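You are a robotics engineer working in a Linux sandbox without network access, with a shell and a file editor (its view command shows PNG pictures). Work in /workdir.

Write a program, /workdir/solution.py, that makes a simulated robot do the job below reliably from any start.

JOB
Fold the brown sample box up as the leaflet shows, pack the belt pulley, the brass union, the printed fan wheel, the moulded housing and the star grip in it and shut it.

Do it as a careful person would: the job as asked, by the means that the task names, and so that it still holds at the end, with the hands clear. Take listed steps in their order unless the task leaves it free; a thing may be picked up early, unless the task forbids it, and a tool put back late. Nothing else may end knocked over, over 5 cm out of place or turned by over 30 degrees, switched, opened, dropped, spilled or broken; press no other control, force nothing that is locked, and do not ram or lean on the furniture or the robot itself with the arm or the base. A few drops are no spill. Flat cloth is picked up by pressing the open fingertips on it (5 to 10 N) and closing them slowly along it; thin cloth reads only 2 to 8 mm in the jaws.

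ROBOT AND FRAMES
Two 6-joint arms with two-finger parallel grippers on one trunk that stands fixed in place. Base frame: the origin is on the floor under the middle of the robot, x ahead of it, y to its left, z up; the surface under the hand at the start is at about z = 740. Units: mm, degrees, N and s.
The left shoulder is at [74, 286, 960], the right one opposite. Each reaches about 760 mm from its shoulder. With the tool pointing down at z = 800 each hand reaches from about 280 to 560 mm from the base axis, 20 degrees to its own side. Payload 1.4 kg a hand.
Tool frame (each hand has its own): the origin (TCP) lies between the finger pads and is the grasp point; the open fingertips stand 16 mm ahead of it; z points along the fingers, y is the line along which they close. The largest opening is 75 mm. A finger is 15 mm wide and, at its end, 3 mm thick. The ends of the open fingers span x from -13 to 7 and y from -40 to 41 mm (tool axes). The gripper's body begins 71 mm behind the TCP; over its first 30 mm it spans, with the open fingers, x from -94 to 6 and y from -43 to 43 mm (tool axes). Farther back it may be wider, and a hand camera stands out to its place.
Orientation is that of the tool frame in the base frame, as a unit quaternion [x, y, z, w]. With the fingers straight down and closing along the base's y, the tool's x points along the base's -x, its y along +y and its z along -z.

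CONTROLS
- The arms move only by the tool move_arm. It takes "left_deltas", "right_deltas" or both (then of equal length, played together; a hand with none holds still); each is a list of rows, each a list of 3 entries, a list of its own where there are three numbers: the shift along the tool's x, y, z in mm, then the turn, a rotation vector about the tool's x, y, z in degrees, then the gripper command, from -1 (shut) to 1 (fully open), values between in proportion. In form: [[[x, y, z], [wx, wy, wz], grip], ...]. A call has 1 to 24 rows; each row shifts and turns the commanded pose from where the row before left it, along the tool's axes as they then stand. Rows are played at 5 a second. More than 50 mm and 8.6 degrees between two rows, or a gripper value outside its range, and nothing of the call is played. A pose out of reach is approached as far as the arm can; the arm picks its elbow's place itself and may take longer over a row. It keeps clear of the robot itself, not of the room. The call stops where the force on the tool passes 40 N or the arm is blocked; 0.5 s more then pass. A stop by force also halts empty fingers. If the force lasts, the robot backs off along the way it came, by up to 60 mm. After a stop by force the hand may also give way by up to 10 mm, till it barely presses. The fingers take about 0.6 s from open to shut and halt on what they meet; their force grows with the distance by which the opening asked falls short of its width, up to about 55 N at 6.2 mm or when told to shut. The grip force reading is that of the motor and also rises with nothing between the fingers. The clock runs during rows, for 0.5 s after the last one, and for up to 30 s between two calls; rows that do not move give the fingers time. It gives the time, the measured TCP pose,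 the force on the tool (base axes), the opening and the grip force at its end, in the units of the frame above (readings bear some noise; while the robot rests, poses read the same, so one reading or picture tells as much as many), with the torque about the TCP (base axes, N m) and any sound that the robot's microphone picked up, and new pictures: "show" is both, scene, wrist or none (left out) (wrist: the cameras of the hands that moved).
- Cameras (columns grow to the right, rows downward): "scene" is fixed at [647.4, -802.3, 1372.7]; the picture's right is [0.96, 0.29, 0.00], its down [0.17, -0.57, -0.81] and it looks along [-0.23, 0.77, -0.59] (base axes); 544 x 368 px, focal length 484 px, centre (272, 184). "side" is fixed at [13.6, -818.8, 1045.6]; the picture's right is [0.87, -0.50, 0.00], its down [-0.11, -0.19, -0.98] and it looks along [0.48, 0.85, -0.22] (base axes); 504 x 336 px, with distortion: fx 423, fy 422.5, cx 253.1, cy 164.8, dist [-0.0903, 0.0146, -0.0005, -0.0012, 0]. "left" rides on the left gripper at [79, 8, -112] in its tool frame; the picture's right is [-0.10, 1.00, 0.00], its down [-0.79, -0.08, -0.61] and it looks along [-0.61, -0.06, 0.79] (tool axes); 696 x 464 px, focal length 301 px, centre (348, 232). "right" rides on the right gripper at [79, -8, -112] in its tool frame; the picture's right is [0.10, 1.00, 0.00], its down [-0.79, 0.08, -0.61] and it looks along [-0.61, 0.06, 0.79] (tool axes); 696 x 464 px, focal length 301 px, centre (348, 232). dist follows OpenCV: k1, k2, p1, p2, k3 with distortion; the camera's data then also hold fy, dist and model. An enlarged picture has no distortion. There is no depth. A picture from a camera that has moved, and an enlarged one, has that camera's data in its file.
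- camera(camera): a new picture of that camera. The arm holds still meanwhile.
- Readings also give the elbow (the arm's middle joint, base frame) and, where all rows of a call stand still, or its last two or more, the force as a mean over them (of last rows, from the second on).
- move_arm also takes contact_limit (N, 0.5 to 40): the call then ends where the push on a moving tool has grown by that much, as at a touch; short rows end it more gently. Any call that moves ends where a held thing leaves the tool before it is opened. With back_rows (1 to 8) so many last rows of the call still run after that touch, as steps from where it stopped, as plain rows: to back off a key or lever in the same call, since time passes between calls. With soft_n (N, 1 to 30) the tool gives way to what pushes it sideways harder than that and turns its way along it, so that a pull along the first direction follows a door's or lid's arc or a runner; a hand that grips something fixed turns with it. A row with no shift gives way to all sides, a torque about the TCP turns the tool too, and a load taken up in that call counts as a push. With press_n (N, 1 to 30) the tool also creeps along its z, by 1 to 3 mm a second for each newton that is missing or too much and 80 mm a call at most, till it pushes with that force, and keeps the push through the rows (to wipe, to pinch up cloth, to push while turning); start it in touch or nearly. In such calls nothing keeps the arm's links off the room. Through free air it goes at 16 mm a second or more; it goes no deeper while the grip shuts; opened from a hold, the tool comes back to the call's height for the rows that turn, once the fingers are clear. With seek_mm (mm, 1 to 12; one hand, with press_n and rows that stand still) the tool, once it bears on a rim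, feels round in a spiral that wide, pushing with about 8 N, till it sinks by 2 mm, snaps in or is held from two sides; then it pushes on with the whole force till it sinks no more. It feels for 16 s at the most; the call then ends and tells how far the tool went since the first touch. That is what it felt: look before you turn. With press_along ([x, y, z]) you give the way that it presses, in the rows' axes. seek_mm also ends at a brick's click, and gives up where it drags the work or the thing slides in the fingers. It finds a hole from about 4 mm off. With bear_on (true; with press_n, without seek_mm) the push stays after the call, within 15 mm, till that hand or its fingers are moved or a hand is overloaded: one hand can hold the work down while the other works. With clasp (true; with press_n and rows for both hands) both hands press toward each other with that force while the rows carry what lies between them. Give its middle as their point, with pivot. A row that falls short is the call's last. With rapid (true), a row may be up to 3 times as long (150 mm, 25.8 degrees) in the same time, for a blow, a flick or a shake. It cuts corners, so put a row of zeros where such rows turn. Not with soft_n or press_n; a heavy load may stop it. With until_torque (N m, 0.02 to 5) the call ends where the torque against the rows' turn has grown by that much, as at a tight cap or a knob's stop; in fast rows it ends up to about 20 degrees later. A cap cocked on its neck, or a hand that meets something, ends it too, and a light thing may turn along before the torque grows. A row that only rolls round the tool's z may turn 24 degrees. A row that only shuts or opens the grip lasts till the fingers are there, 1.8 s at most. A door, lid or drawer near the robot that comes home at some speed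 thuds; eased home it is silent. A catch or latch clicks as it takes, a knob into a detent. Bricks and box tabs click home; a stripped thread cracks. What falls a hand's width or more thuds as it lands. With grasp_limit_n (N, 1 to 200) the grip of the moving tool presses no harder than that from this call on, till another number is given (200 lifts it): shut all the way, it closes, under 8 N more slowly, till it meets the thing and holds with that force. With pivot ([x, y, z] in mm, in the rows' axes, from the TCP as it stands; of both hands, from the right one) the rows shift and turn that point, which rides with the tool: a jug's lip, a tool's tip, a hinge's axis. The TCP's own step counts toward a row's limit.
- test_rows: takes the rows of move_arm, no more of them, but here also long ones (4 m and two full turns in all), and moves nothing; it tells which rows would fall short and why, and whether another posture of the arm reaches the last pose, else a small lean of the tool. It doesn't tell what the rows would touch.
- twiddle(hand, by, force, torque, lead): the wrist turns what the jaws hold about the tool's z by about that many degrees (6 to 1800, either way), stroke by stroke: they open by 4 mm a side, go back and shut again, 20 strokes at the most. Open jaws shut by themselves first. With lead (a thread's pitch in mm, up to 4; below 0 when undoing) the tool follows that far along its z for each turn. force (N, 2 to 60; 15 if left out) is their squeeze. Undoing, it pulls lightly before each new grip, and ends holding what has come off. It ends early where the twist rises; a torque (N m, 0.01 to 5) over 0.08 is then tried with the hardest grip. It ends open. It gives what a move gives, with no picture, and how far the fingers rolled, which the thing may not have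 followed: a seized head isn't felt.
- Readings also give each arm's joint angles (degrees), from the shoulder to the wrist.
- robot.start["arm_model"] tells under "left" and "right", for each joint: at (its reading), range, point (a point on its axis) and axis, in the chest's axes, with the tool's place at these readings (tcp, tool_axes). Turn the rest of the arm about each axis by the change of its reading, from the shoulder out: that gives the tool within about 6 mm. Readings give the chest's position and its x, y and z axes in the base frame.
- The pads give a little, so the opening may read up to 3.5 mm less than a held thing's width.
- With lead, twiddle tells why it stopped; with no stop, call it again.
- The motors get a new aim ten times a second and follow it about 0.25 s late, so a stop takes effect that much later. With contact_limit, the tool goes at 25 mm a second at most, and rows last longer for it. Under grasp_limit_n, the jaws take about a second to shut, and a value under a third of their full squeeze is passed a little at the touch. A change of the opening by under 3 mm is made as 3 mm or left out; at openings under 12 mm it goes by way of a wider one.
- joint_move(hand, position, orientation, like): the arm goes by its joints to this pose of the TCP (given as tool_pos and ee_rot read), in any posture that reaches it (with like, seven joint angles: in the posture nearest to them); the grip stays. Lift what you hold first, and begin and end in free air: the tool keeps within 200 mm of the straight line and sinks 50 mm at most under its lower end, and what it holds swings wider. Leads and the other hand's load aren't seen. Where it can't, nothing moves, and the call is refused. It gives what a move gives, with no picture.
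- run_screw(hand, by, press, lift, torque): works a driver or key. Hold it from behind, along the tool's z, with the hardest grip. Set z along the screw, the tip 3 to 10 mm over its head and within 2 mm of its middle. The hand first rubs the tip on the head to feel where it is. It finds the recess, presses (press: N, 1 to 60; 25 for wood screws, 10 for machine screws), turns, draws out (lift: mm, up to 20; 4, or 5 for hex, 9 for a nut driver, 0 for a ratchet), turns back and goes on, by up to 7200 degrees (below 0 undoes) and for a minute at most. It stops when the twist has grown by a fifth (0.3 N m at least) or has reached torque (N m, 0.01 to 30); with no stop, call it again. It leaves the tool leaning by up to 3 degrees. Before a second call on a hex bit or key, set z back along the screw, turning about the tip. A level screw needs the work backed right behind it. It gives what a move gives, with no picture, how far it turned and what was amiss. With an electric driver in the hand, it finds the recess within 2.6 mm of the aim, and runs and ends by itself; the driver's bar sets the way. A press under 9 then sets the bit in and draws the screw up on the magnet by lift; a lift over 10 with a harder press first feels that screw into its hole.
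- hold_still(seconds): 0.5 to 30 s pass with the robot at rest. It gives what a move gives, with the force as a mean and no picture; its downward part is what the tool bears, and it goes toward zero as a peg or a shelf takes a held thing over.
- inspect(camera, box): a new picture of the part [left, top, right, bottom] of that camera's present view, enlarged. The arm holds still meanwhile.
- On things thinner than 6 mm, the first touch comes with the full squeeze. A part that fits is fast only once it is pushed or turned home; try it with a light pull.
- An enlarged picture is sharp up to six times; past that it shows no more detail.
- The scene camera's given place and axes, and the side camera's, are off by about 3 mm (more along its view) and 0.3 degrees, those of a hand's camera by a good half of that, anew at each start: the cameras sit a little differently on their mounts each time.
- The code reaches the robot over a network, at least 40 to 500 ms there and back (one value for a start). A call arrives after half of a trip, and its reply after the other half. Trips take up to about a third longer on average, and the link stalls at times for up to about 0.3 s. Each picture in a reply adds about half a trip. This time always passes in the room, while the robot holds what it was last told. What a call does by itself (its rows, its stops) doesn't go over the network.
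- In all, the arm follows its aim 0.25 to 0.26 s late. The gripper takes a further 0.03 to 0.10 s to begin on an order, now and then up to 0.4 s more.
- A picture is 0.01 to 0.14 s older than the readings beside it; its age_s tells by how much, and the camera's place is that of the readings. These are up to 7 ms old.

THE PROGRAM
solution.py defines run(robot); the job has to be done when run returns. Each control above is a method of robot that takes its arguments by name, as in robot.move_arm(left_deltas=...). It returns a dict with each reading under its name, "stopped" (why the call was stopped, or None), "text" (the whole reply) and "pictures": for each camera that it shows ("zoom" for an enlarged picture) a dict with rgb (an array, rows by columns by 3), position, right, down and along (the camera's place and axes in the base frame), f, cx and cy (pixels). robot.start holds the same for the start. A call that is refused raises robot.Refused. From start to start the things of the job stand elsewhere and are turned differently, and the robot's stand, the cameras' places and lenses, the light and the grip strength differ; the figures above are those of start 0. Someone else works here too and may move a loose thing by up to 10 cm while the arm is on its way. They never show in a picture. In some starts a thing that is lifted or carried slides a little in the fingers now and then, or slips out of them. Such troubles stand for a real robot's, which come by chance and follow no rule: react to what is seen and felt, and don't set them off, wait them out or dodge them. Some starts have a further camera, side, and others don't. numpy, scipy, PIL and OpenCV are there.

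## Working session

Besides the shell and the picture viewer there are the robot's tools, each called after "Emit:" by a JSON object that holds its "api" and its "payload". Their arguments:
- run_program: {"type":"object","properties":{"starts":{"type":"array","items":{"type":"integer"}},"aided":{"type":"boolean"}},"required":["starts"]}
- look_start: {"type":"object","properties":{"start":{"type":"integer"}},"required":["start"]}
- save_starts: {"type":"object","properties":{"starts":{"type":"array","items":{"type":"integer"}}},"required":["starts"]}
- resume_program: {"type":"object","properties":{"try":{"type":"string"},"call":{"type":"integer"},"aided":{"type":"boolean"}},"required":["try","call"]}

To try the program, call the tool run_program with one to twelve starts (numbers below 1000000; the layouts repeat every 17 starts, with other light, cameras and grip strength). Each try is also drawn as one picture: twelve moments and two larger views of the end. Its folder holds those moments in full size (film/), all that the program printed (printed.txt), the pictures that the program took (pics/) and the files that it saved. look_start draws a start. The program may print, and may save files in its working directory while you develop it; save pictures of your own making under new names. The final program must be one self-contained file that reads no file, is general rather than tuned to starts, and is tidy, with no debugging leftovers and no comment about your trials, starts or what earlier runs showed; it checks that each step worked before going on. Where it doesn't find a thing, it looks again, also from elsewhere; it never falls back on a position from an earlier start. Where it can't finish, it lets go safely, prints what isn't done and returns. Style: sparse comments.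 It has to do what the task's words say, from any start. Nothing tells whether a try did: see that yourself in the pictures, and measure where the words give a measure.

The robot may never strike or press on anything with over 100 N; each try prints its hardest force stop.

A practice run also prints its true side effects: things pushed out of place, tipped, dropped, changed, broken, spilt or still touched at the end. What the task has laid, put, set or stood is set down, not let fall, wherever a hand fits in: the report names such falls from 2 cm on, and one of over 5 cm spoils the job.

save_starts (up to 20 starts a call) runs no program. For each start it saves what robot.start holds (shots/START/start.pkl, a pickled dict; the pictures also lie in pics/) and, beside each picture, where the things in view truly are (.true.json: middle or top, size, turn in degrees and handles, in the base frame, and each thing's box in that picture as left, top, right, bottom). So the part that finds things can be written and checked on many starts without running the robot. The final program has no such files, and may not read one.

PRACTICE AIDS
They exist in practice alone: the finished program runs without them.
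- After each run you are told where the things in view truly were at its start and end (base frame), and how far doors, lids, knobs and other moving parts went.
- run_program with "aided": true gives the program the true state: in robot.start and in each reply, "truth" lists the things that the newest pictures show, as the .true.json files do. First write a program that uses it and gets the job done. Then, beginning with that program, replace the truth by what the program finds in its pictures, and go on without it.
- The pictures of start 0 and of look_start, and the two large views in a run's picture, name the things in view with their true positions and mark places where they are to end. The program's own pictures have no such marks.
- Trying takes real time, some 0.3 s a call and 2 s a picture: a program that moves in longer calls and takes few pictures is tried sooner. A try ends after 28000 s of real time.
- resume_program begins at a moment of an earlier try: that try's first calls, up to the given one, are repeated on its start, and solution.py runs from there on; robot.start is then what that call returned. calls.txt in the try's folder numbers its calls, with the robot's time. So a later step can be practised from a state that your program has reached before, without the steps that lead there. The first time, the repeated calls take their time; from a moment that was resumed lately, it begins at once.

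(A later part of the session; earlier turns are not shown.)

```bash
cd /workdir && cp -r src tmp/src_bak7 && ls && wc -l src/*.py && cat dev/final
```

```text
dev
pics
runs
shots
solution.py
src
start0
tmp
  194 src/a_geom.py
   72 src/b_model.py
  336 src/c_see.py
  149 src/d_move.py
  979 src/f_job.py
 1730 total
#!/usr/bin/env python3
"""builds the stripped solution.py"""
import glob,ast
s=''.join(open(f).read() for f in sorted(glob.glob('/workdir/src/[a-y]*.py')))
s=''.join(l for l in s.splitlines(True) if not l.rstrip().endswith('#D'))
ast.parse(s);open('/workdir/solution.py','w').write(s);print(len(s.splitlines()),'lines')
```

```bash
cd /workdir && ls runs/090_start3402 && grep -n "" runs/090_start3402/log.txt | cut -c1-200 | sed -n 1,5p; wc -l runs/090_start3402/log.txt
```

```text
calls.txt
film
film.png
log.txt
marks.pkl
pics
printed.txt
solution.py
views.pkl
1:# calibrate 0 0
2:6 calibrated | dB 4 -4 0 0 |
3:# clear 6 15
4:parts l 418 176,
5:parts l 296 165, 420 176,
256 runs/090_start3402/log.txt
```

```bash
cd /workdir && cut -c1-190 runs/090_start3402/log.txt | grep -v "CLASH.*box" | sed -n '/# pack/,$p' | head -90; sed -n 255,290p runs/090_start3402/calls.txt | cut -c1-160; cat runs/090_start3402/printed.txt | tail -20 | cut -c1-200
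```

```text
# pack 254 675
parts l 288 233, 417 229,
parts l 336 280,
parts l 335 279, 416 229,
parts l 336 280, 417 230,
261 took 336 280 58 | 21 281 1 | F 1 0 -1 w 37 | dB 5 -2 -1 0 |
265 put | -29 47 4 | F 1 -1 -4 w 37 | dB 6 -2 -1 0 |
parts l 417 232,
parts l 416 230,
270 took 416 230 52 | 102 235 1 | F 1 1 -0 w 34 | dB -0 0 -1 0 |
274 put | 29 27 4 | F -1 -0 -4 w 34 | dB 5 -1 -1 0 |
parts l
parts r 247 -281, 338 -352, 343 -288,
parts r 248 -279, 343 -288,
STOP 279 stopped in row 9 (right hand): the force on the tool passed its limit at 40 N (the readings are from after the stop); the commanded pose is now the me
FAILED 279 the arm was stopped ['pack', 'fetch', 'pick', 'go']
287 recovered 305 1 -1 91 85 94 32 -0 63 88 84 88 82 89 84 87 78 | dB 6 -3 -1 0 |
parts l
parts r 247 -282, 335 -353, 342 -289,
parts r 248 -279, 343 -290,
299 took 248 -279 57 | -90 -279 2 | F 0 -1 -2 w 36 | dB 5 -2 -0 0 |
CLASH 299 beam right 8
303 put | -24 -48 5 | F 0 0 -2 w 36 | dB 5 -2 -0 0 |
parts r 335 -353, 342 -289,
parts r 333 -353,
308 took 333 -353 51 | -1 -352 1 | F 1 -1 -1 w 34 | dB 4 -2 -0 0 |
312 put | 31 -27 4 | F -0 0 -3 w 34 | dB 4 -2 -0 0 |
parts r 343 -289,
parts r 342 -289,
317 took 342 -289 50 | 5 -290 1 | F -0 1 -2 w 28 | dB 4 -2 -0 0 |
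321 put | -14 -3 5 | F -1 0 -3 w 28 | dB 4 -2 -0 0 |
323 seen  | dB 5 -2 0 0 |
# shut 323 876
325 nudged | 158 76 83 | F 2 -1 -1 w 0 | dB 6 -2 0 0 | 103.8 110.2 25.0 -1.4 64.2
327 looked | 95 102 101 | F 2 -1 0 w 75 | dB 6 -3 -0 0 | 103.6 99.0 27.9
  look 329 left [15 17] [0. 0. 0.]
330 brace | -32 87 47 | F 2 -0 -16 w 0 | dB 6 -3 -0 0 |
331 astride | -32 87 47 | F 3 -0 -16 w 0 | dB 6 -3 -0 0 | (27.9) -1.4 64.2 (103.6) 98.9
333 l64 -0 -6 -3 | -32 86 47 | F 0 -0 -15 w 0 | dB 6 -3 -0 0 | (27.9) 66.5 64.0 103.4 (98.8)
334 before -86 45 70 | -50 49 79 | F -1 -1 -0 w 75 | dB 6 -3 -0 0 | (27.9) 66.6 64.0 103.4 (98.8)
335 push -49 0.4 -53 46 63 | -17 50 72 | F 2 2 -1 w 75 | dB 6 -3 -0 0 | (27.9) 69.4 93.7 103.4 (98.8)
336 push -49 1.3 -50 46 60 | -14 50 69 | F 2 2 -3 w 75 | dB 6 -3 -0 0 | (27.9) 69.6 99.0 103.4 (98.8)
337 down -56 48 45 | -20 52 55 | F -1 2 -9 w 75 | dB 6 -3 -0 0 | (27.9) 82.6 98.3 103.2 (98.8)
338 forth -56 49 45 | -20 52 54 | F -6 -1 -2 w 75 | dB 6 -3 -0 0 | (27.9) 82.9 98.2 103.2 (98.8)
339 off -81 50 60 | -43 53 61 | F -1 1 1 w 75 | dB 5 -3 -1 0 | (27.9) 83.7 94.7 112.0 (98.8)
341 low -90 47 51 | -53 50 50 | F -1 0 -11 w 75 | dB 4 -4 -0 0 | (27.9) 92.6 87.6 103.4 (98.8)
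342 up | -48 56 78 | F 3 4 1 w 75 | dB 4 -4 -0 0 | (27.9) 93.3 86.3 103.4 (98.8)
343 pressed | -57 -8 49 | F 2 1 -12 w 26 | dB 4 -4 -0 0 | (27.9) 94.0 85.6 (103.4) 98.6
347 seen 87 92 | dB 6 -3 -0 0 | (27.9) 94.0
255 677.8 s move_arm
256 679.6 s move_arm
257 683.4 s move_arm
258 686.4 s move_arm
259 691.1 s move_arm
260 693.7 s move_arm
261 696.0 s move_arm
262 701.5 s move_arm
263 702.3 s move_arm
264 704.7 s move_arm
265 706.6 s move_arm
266 709.2 s move_arm
267 712.6 s move_arm
268 716.4 s move_arm
269 720.0 s move_arm
270 722.4 s move_arm
271 727.9 s move_arm
272 729.4 s move_arm
273 732.0 s move_arm
274 734.0 s move_arm
275 736.4 s move_arm
276 739.8 s move_arm
277 741.4 s move_arm
278 746.9 s move_arm
279 749.7 s move_arm
280 752.3 s move_arm
281 753.1 s move_arm
282 753.9 s joint_move
283 755.0 s move_arm
284 755.8 s joint_move
285 760.0 s move_arm
286 761.8 s move_arm
287 764.6 s move_arm
288 768.4 s move_arm
289 771.2 s move_arm
290 773.2 s move_arm
```

```bash
cd /workdir && sed -n 1,420p src/f_job.py
```

```text
# ---------------------------------------------------------------- the job

def touching(R, F, r, s, length, half=200, apart=0, y=0):
    """The pose, and the tool point, at which the finger at y touches the outside of the flap F with its tip at (r, s)."""
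    points = finger_points(2 * abs(y))
    points = points[points[:, 1] * y >= 0]
    M = pose(R, at(F, [r, s, 0]) - R @ (TIP + Y * y))
    P = at(inv(F) @ M, points)
    i = np.argmax(np.where((P[:, 0] < length) & (abs(P[:, 1]) < half), P[:, 2], -np.inf))
    return pose(None, -F[:3, 2] * (P[i, 2] + HALF_CARD + apart)) @ M, points[i]


def facing(z, x):
    return hand((0, 0, 0), z, x)[:3, :3]


def inward(k, dip):
    """Fingers pointing from that hand's side toward the middle, the camera toward the robot."""
    return facing(lean(-90 * SIGN[k], dip), -X)


def tip_at(R, p, width=0, push=(0, 0, 0), pt=TIP, **more):
    return Way(pose(R, p - R @ pt), width, push, pt, **more)


def spoke(k, angle):
    return A([0, SIGN[k] * cos(angle), sin(angle)])


def wing_grip(k, angle, width=0, r=18, lift=0, **more):
    """A grip on a wing of the lid, as if the lid lay flat."""
    p = A([188, 86 * SIGN[k], HALF_CARD]) + r * spoke(k, angle) + lift * spoke(k, angle + 90)
    return tip_at(facing(X * sin(10) - spoke(k, angle) * cos(10), -X), p, width, **more)


def wing_push(k, angle, force, dip=72, width=22, r=29, **more):
    """The outer finger pushing on a wing of the lid, as if the lid lay flat."""
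    p = at(wing_grip(k, angle, 0, r, -HALF_CARD).M, TIP)
    pad = A([0, width / 2 * SIGN[k], 16])
    return tip_at(wing_grip(k, dip).M[:3, :3], p, width, spoke(k, angle + 90) * force, pad, **more)


def legs(*steps):
    return {k: [step[k] for step in steps] for k in steps[0]}


# u: where along the box to look at the result; least: the angles that the creases must keep
Step = namedtuple('Step', 'name action u least', defaults=(None, {}))
SPOTS = [(-23, 45), (-23, -48), (-11, -1), (33, 26), (33, -26)]


class Job:
    def __init__(self, robot):
        self.robot = robot
        self.world = World(TABLE)
        self.hands = Hands(robot, self.world)
        self.home = pose(None, (402, 0, TABLE))
        self.views, self.votes, self.holder, self.ledge = {}, {}, None, 86.5
        self.spots, self.missed, self.slips = list(SPOTS), [], 0

    def go(self, plan, frame=None, **options):
        B = self.world.box() if frame is None else frame
        plan = {k: [w.seen_from(B) for w in (ways if isinstance(ways, list) else [ways])] for k, ways in plan.items()}
        audit(self, plan)  #D
        if not self.hands.move(plan, **options):
            raise (Slipped if 'left the tool' in self.hands.reply['stopped'] else Failed)('the arm was stopped')
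        if options.get('look'):
            for k in plan:
                self.look(k)

    def track(self, *steps):
        """Goes step by step, making up for what the soft arms have given way. Gives the lead that this took."""
        lead = dict.fromkeys(steps[0], np.zeros(3))
        for step in steps:
            self.go({k: way.shifted(np.clip(lead[k], -20, 20)) for k, way in step.items()}, rest=1)
            for k, way in step.items():
                lag = at(way.M, way.pt) - at(self.here(k).M, way.pt)
                if TRACE: rep(self, f'track {I(lag)}', k, way.pt, names=TRACE, zoom=([180, 0, 30], 220))  #D
                lead[k] = lead[k] + lag * [.8, .8, 0]
        return lead

    def travel(self, plan, ceiling=75, frame=None, carrying=False, **options):
        """Takes the hands over the box, and round each other, to these ways."""
        B = self.world.box() if frame is None else frame
        starts = {k: self.hands.where(k) for k in SIGN}
        ends = {k: plan[k].seen_from(B) if k in plan else Way(starts[k]) for k in SIGN}
        rim = self.world.rim()

        def between(k, t, out):
            q = ik(k, starts[k])[0] * (1 - t) + ik(k, ends[k].M)[0] * t
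            p = at(starts[k], TIP) * (1 - t) + at(ends[k].M, TIP) * t
            if k in plan:
                p[1] += SIGN[k] * out * sin(180 * t)
                below = rim[np.linalg.norm(rim[:, :2] - p[:2], axis=1) < (58 if carrying else 50), 2]
                p[2] = max(p[2], TABLE + ceiling, below.max(initial=0) + 18)
            way = tip_at(fk(k, q)[:3, :3], p, ends[k].width if t else None, speed=40)
            home = unit([60 - p[0], 300 * SIGN[k] - p[1], 0])
            return way.shifted(home * max(0, 6 - 1.1 * ik(k, way.M)[1]))
        for out in range(0, 151, 30):
            gaps = [gap(*(between(k, t, out).M for k in SIGN)) for t in np.linspace(0, 1, 13)]
            if min(gaps[1:-1]) > min(35, gaps[0], gaps[-1]) - 1:
                break
        stages = max(5, int(max(apart(starts[k], ends[k].M) for k in plan) / 20) * carrying)
        ways = {k: [between(k, t, out) for t in np.linspace(0, 1, stages)] + [ends[k]] for k in plan}
        for k in self.hands.lost & set(plan):
            self.go({k: ways[k][0]}, np.eye(4), carrying=carrying)
            self.hands.resync(k)
        self.go(ways, np.eye(4), carrying=carrying, **options)

    def look(self, k):
        view = self.views[k] = self.hands.view(k)
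        before = spy_look(self, view)  #D
        if self.hands.reply[k + '_width'] > 74:
            self.world.fit_mount(view)
        self.votes[k] = self.world.update(view)
        spy_looked(self, view, before, self.votes[k])  #D

    def sees_box(self):
        return all(map(agrees, self.votes.values()))

    def arrive(self, plan, **options):
        """Travels there and makes sure that the box is as believed."""
        for _ in range(2):
            B = self.world.box()
            self.travel(plan, look=True, **options)
            check(any(agrees(self.votes[k]) for k in plan), 'the box is not as expected')
            if apart(B, self.world.box()) < 15:
                break

    def holds_card(self, k):
        check(1 < self.hands.reply[k + '_width'] < 14, 'the card is not between the fingers')

    def here(self, k):
        return Way(inv(self.world.box()) @ self.hands.where(k))

    def flap(self, name, angle):
        return flap_frame(name, {**self.world.angles(), name: angle})

    def survey(self, stations):
        frame = pose(None, np.clip(self.world.box()[:3, 3], [340, -70, 0], [450, 70, 2000]))
        for p, z, x in stations:
            self.go({k: Way(hand(A(p) * [1, s, 1], z * [1, s, 1], A(x) * [1, s, 1]), 75, swing=True, speed=40)
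                     for k, s in SIGN.items()}, frame, look=True)

    def parts_seen(self, k, on_card=False):
        view = self.views[k]
        C = self.world.camera(view)
        box = view.silhouette(inv(C) @ self.world.box(), folded(self.world.angles()))
        parts = find_parts(view, C, self.world.box()[2, 3], box, on_card)
        print('parts', k[0], *[I(middle(p)) + ',' for p in parts])  #D
        return parts

    def find_box(self, mm, deg, *hands):
        pic = self.robot.camera(camera='scene')['pictures']['scene']
        shots = [(pic, camera_pose(pic))] + [(self.views[k].pic, self.world.camera(self.views[k])) for k in hands]
        self.world.place(search_box(shots, self.world.angles(), self.world.box(), mm, deg))
        self.world.loosen(15, 4)

    def calibrate(self):
        self.world.place(self.home)
        self.find_box(260, 60)
        self.survey([([-60, 150, 170], lean(-20, 85), [-1, .3, 0]), ([-20, 150, 110], lean(-80, 60), [0, 1, 0]),
                     ([-20, 145, 130], lean(0, 72), [-.25, 1, 0]), ([0, 110, 90], lean(-60, 70), [-.2, -1, 0])])
        check(self.sees_box(), 'the box was not found')
        rep(self, 'calibrated')  #D

    def withdraw(self):
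        """Lowers what a hand may carry, eases both hands, lets go and draws them up and away."""
        for k in SIGN:
            if self.hands.width[k] == 0 and self.hands.reply[k + '_width'] > 15:
                way = Way(self.hands.where(k), speed=6)
                self.hands.move({k: way.shifted(Z * (TABLE + 5 - at(way.M, TIP)[2]))}, rest=2)
        self.hands.limit, self.holder = 200, None
        for _ in range(3):
            ways = {k: Way(self.hands.where(k), speed=10) for k in SIGN}
            wide = {k: min(75, self.hands.reply[k + '_width'] + 14 * (self.hands.reply[k + '_width'] > 1)) for k in SIGN}
            out = {k: w.shifted(-50 * w.M[:3, 2] * (w.M[2, 3] < TABLE + 150), width=wide[k]) for k, w in ways.items()}
            if self.hands.move({k: [w, w.but(width=wide[k]), w.but(width=wide[k]), out[k]] for k, w in ways.items()}):
                break
        self.hands.lost = set(SIGN)
        self.travel({k: self.station(k, 290, 290) for k in SIGN}, 150, np.eye(4))

    def refold(self, names, hands):
        for name in names:
            gain = self.world.refold([self.views[k] for k in hands], *(('back', 'lid') if name == 'lid' else [name]))
            if gain > 450: print('  refold', name, round(gain), round(self.world.angle(name)), *self.robot.a(name))  #D

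    def recover(self, step):
        """After a mishap: finds the box and its creases anew, and puts it back in its place."""
        self.withdraw()
        self.world.loosen(15, 5)
        for name in step.least:
            self.world.expect(name, self.world.angle(name), 6)
        for x in (340, 290, 390):
            self.scan(*SIGN, x=x, y=230)
            if not self.sees_box():
                self.find_box(130, 40, *SIGN)
            elif x != 340:
                break
            self.refold(FLAPS, SIGN)
        rep(self, f'recovered {I(self.world.x[36:38])} {I(self.world.x[41:])}')  #D
        if step.u is not None and not self.at_home(20, 7):
            if not self.has_tray():
                self.clear()
            self.straighten()
        self.overlook(step.u or 0)

    def has_tray(self):
        return self.world.angle('front') > 75

    def station(self, k, x, y):
        fingers = rot(Y, max(0, 290 - x)) @ lean(-90 * SIGN[k], 85)
        return Way(hand([x, y * SIGN[k], 900], fingers, -X + Y * SIGN[k] * .3), 75, swing=True, speed=40)

    def scan(self, *hands, x=290, y=290):
        """Looks down on the table beside the box."""
        self.go({k: self.station(k, x, y) for k in hands}, np.eye(4), look=True)

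    def clear(self):
        """Moves the parts that lie where the hands will work farther out."""
        self.scan(*SIGN, y=230)
        for k, s in SIGN.items():
            for _ in range(8):
                parts, on_card = [], self.slips > 0 and self.world.angle('left side') < 20
                for x in (390, 290, 270):
                    self.scan(k, x=x, y=230)
                    parts += [p for p in self.parts_seen(k, on_card) if is_new(p, parts)]
                near = [p for p in parts if middle(p)[1] * s < 205 and self.can_take(k, p)]
                if not near:
                    break
                self.fetch(k, near[0], parts, self.set_aside, on_card)
            self.scan(k)

    def obstacles(self, parts):
        return np.vstack([self.world.rim()] + [np.c_[p, np.full(len(p), TABLE + 18)] for p in parts])

    def set_aside(self, k, way, others):
        taken = self.obstacles(others)
        spots = np.mgrid[290:500:10, 230:400:10].reshape(2, -1).T * [1, SIGN[k]]
        free = spots[cdist(spots, taken[:, :2]).min(1) > 52]
        goal = min((way.shifted([*d, 0]) for d in free - at(way.M, TIP)[:2]),
                   key=lambda g: apart(g.M, way.M) - 10 * min(room(k, g.M) - 8, clearance(g.M, 55, taken) - 5, 0))
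        self.travel({k: goal.shifted(Z * 24)}, 28, np.eye(4), carrying=True)
        self.set_down(k, goal.shifted(Z * -.5), np.eye(4))

    def at_home(self, mm, deg):
        D = inv(self.home) @ self.world.box()
        return np.linalg.norm(D[:2, 3]) < mm and abs(turn_of(D)[2]) < deg

    def straighten(self):
        """Slides the box to where both hands can work on it."""
        for _ in range(5):
            if self.at_home(8, 2.5):
                return
            if self.has_tray():
                self.slide(self.home)
                self.let_go()
                self.overlook()
                continue
            B, flat = self.world.box(), all(self.world.angle(f'{k} side') < 6 for k in SIGN)
            u = np.clip(385 - B[0, 3], -150 if flat else -45, 45)
            spots = {k: A([u, s * (110 if flat and u > -105 else 58), 2.8]) for k, s in SIGN.items()}
            self.arrive({k: tip_at(B[:3, :3].T @ inward(k, 65), p + Z * 60) for k, p in spots.items()})
            B = inv(self.home) @ self.world.box()
            self.world.place(self.home)
            goal = pose(None, X * max(0, -90 - u))

            def ways(t, up=0, press=0, drag=0, **more):
                return {k: tip_at(inward(k, 65), at(blend(B, goal, t, np.zeros(3)), p) + Z * up, 0,
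                                  unit(at(goal, p) - at(B, p) + 1e-6) * drag - Z * press, speed=10, **more) for k, p in spots.items()}
            self.go(legs(ways(0, 20), ways(0), ways(0, 0, 6)))
            self.track(*[ways(t, 0, 6, 1.8) for t in (.4, .8, 1, 1)])
            self.go(legs(ways(1, 0, 6), ways(1), ways(1, 30)))
            self.world.place(self.home @ goal)
            self.world.loosen(12, 5)
            self.overlook()
            rep(self, f'straight {I(self.world.x[36:42])}')  #D
        check(self.at_home(15, 5), 'the box would not slide to its place')

    def hold(self, k, u, v, push=(0, 0, -15), dip=52, R=None):
        """Ways that put a fingertip on flat card and press it to the table."""
        R, p = inward(k, dip) if R is None else R, A([u, v, 4.4])
        return [tip_at(R, p + Z * 55), tip_at(R, p, speed=10), tip_at(R, p, push=push, speed=10)]

    def let_up(self, k, rise=45):
        way = self.here(k)
        return [way.but(speed=8), way.shifted(Z * 12, speed=5), way.shifted(Z * rise)]

    def tip_by_edge(self, k):
        """Lifts the blank by the friction of one pad on its edge, till the far side wall keeps a bend."""
        o, s = OTHER[k], SIGN[k]
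        R = inward(k, 83)
        pad = A([0, 35 * np.sign(R[1, 1] * s), 16])
        crease = A([30, -s * 91.3, HALF_CARD])

        def edge(angle, out=0, up=0, press=0, down=0, **more):
            T = rot(X, s * angle)
            lift = (.2 + 1.3 * min(angle / 12, 1)) * (press > 0) - down
            return tip_at(R, crease + T @ [0, s * (228.2 + out), up - HALF_CARD], 70, T @ [0, -s * press, lift], pad, **more)
        hold = self.hold(o, 30, -s * 116, (0, s, -17))
        self.arrive({o: hold[0], k: edge(0, 8, 30)})
        self.go({o: hold[1:], k: edge(0, 8, 30)})
        for press in (7.5, 7.5, 8.5, 6, 7.5):
            self.go({k: [edge(0, 7, 6, speed=15), edge(0, 7, down=2, speed=5)]})
            self.go({k: edge(0, press=press, down=2, speed=8), o: hold[2].but(push=(0, (press - 3.5) * s, -17))}, rest=1)
            rep(self, 'in', k, pad)  #D
            self.go({k: [edge(0, press=press, speed=5)] + [edge(a, press=press, speed=v) for a, v in ((2, 5), (12, 14), (24, 14), (36, 14))]})
            rep(self, 'top', k, pad, [f'{o} side', f'{o} wing'], zoom=([0, 0, 50], 330))  #D
            if at(self.here(k).M, pad)[1] * s > 76:
                break
            self.go({k: [edge(36, 25), edge(0, 14, 40)], o: hold[2]})
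        else:
            raise Failed('the blank keeps slipping off the finger')
        self.go({k: [edge(22, press=4, speed=12), edge(13, press=4, down=1.3, speed=12), edge(12, speed=8), edge(12, 12, speed=8)], o: hold[2]})
        self.go({o: self.let_up(o), k: edge(12, 20, 20)})
        self.world.loosen(4, 2)
        self.world.expect(f'{o} side', 12, 5)
        self.world.expect(f'{o} wing', 3, 3)
        rep(self, 'set', names=[f'{o} side', f'{o} wing'])  #D

    def sweep_side(self, k, top=150):
        o, s, name = OTHER[k], SIGN[k], f'{k} side'

        def under(angle, gap=0, force=4, **more):
            dip = np.interp(angle, [15, 90, 150], [55, 78, 88])
            F = self.flap(name, angle)
            M, pt = touching(inward(k, dip), F, np.interp(angle, [15, 60], [41, 36]), 0, 45.6, apart=gap)
            slant = max(0, dip - 4 - angle)
            push = rot(X, s * slant) @ F[:3, 2] * force / cos(slant)
            return Way(pose(None, Z * max(0, 2 - at(M, TIP)[2])) @ M, 0, push, pt, **more)
        hold = self.hold(o, 0, -s * 15, (0, s * 1.5, -16))
        self.arrive({o: hold[0], k: tip_at(inward(k, 55), [0, s * 150, 40])})
        start = self.world.angle(name)
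        self.go({o: hold[1:], k: [tip_at(inward(k, 55), [0, s * 144, 10], speed=10), tip_at(inward(k, 55), [0, s * 144, 2], push=-Z, speed=6)]})
        self.go({k: under(start, force=0, speed=5).but(push=-Z)}, rest=1)
        rep(self, 'under', k, names=[name], zoom=([0, s * 130, 10], 90))  #D
        self.go({k: [under(a, speed=6) for a in np.linspace(start + 4, 60, 5)]})
        rep(self, 'a60', k, names=[name])  #D
        self.go({k: [under(a, force=3.5, speed=8) for a in np.linspace(75, top, 7)]}, rest=2)
        rep(self, f'a{top}', k, names=[name], zoom=([0, s * 70, 10], 150))  #D
        folded_over = at(self.here(k).M, TIP)[2] > 20
        self.go({k: [under(a, force=0, speed=15) for a in (130, 110, 90, 70)] + [under(70, 5, 0).shifted(Z * 50)]})
        self.go({o: self.let_up(o)})
        self.world.loosen(3, 2)
        self.world.expect(name, 72 if folded_over else start, 4 if folded_over else 15)
        rep(self, 'rest', names=[name])  #D
        check(folded_over, 'the finger missed the wall')

    def tip_by_wall(self, k, name, hold, top=34, u=20, rake=15):
        """Lifts the box by a side wall till the flap that the other hand holds down keeps a bend."""
        o, wall = OTHER[k], f'{k} side'
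        axis, point = CREASES[name]

        def grip(angle=0, width=0, out=0, force=0, **more):
            F = self.flap(wall, self.world.angle(wall))
            M = hand(at(F, [22 + out, 0, 0]) + X * u, X * sin(rake) - F[:3, 0] * cos(rake), -X)
            D = about(axis, -angle, point)
            lever = at(D @ M, TIP) - point
            lift = np.cross(lever, axis)
            return Way(D @ M, width, lift * force * 260 / (lift @ lift), **more)
        self.arrive({o: hold[0], k: grip(0, 40, 50)})
        self.go({o: hold[1:], k: [grip(0, 40, speed=12), grip(0, 40)]})
        self.go({k: grip()}, rest=2)
        self.holds_card(k)
        self.go({k: [grip(a * top, force=1, speed=8) for a in (.35, .7, 1)]})
        rep(self, 'top', k, names=[name, wall], zoom=([0, 0, 50], 330))  #D
        self.holds_card(k)
        self.go({k: grip(.55 * top, speed=8)})
        self.go({o: self.let_up(o)})
        self.go({k: [grip(0, speed=8), grip(0), grip(0, 40), grip(0, 40), grip(0, 40, 55)]})
        self.world.loosen(4, 2)
        self.world.expect(name, .55 * (top - 12), 4)
        rep(self, 'set', names=[name, wall])  #D

    def raise_side(self, k):
        name = f'{k} side'
        if self.world.angle(name) < 15 and k == 'left':
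            self.tip_by_edge('right')
        elif self.world.angle(name) < 15:
            self.tip_by_wall('left', name, self.hold(k, 20, -116))
        self.sweep_side(k)

    def turn_ear(self, k, end):
        name = f'{k} {end} ear'
        first, top, rest = (30, 114, 58) if end == 'front' else (0, 138, 73)
        first = max(first, self.world.angle(name))

        def grip(angle, width=0, out=0, **more):
            F = self.flap(name, angle)
            up = F[:3, 1] * np.sign(F[2, 1])
            return Way(hand(at(F, [42, 0, 0]) + up * (out - 4), -up, -F[:3, 0]), width, **more)
        self.travel({k: grip(first, 60, 50)})
        self.go({k: [grip(first, 60, speed=12), grip(first)]}, rest=1)
        rep(self, f'{end} ear', k, names=[name, f'{k} side'])  #D
        self.go({k: [grip(a, speed=14) for a in np.linspace(first, top, 6)[1:]]}, rest=1)
        rep(self, 'top', k, names=[name, f'{k} side'], zoom=([0, SIGN[k] * 70, 20], 200))  #D
        self.holds_card(k)
        self.go({k: [grip(a, speed=15) for a in np.linspace(top, rest, 4)[1:]] + [grip(rest, 24), grip(rest, 24), grip(rest, 24, 50)]})
        self.world.expect(name, rest, 5)
        rep(self, 'rest', names=[name, f'{k} side'])  #D

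    def fold_ears(self, k):
        o, s = OTHER[k], SIGN[k]
        hold = self.hold(o, -20, -s * 25, (0, 0, -10), 60)
        self.arrive({o: hold[0], k: tip_at(inward(k, 75), [-10, s * 120, 90], 75)})
        self.go({o: hold[1:]})
        for end in ('front', 'back'):
            if self.world.angle(f'{k} {end} ear') < 50:
                self.turn_ear(k, end)
        self.go({o: self.let_up(o, 70)})

    def roll_front(self):
        """Raises the front wall against the ears, rolls the inner wall over them and presses its tabs into the floor."""
        k, o = 'left', 'right'
        if self.world.angle('front') < 12:
            self.tip_by_wall(k, 'front', self.hold(o, -106, -22, (1, 0, -15), R=facing(lean(50, 68), -Y)), 50, 5, -14)
        R = facing(lean(-90, 81), Y)
```

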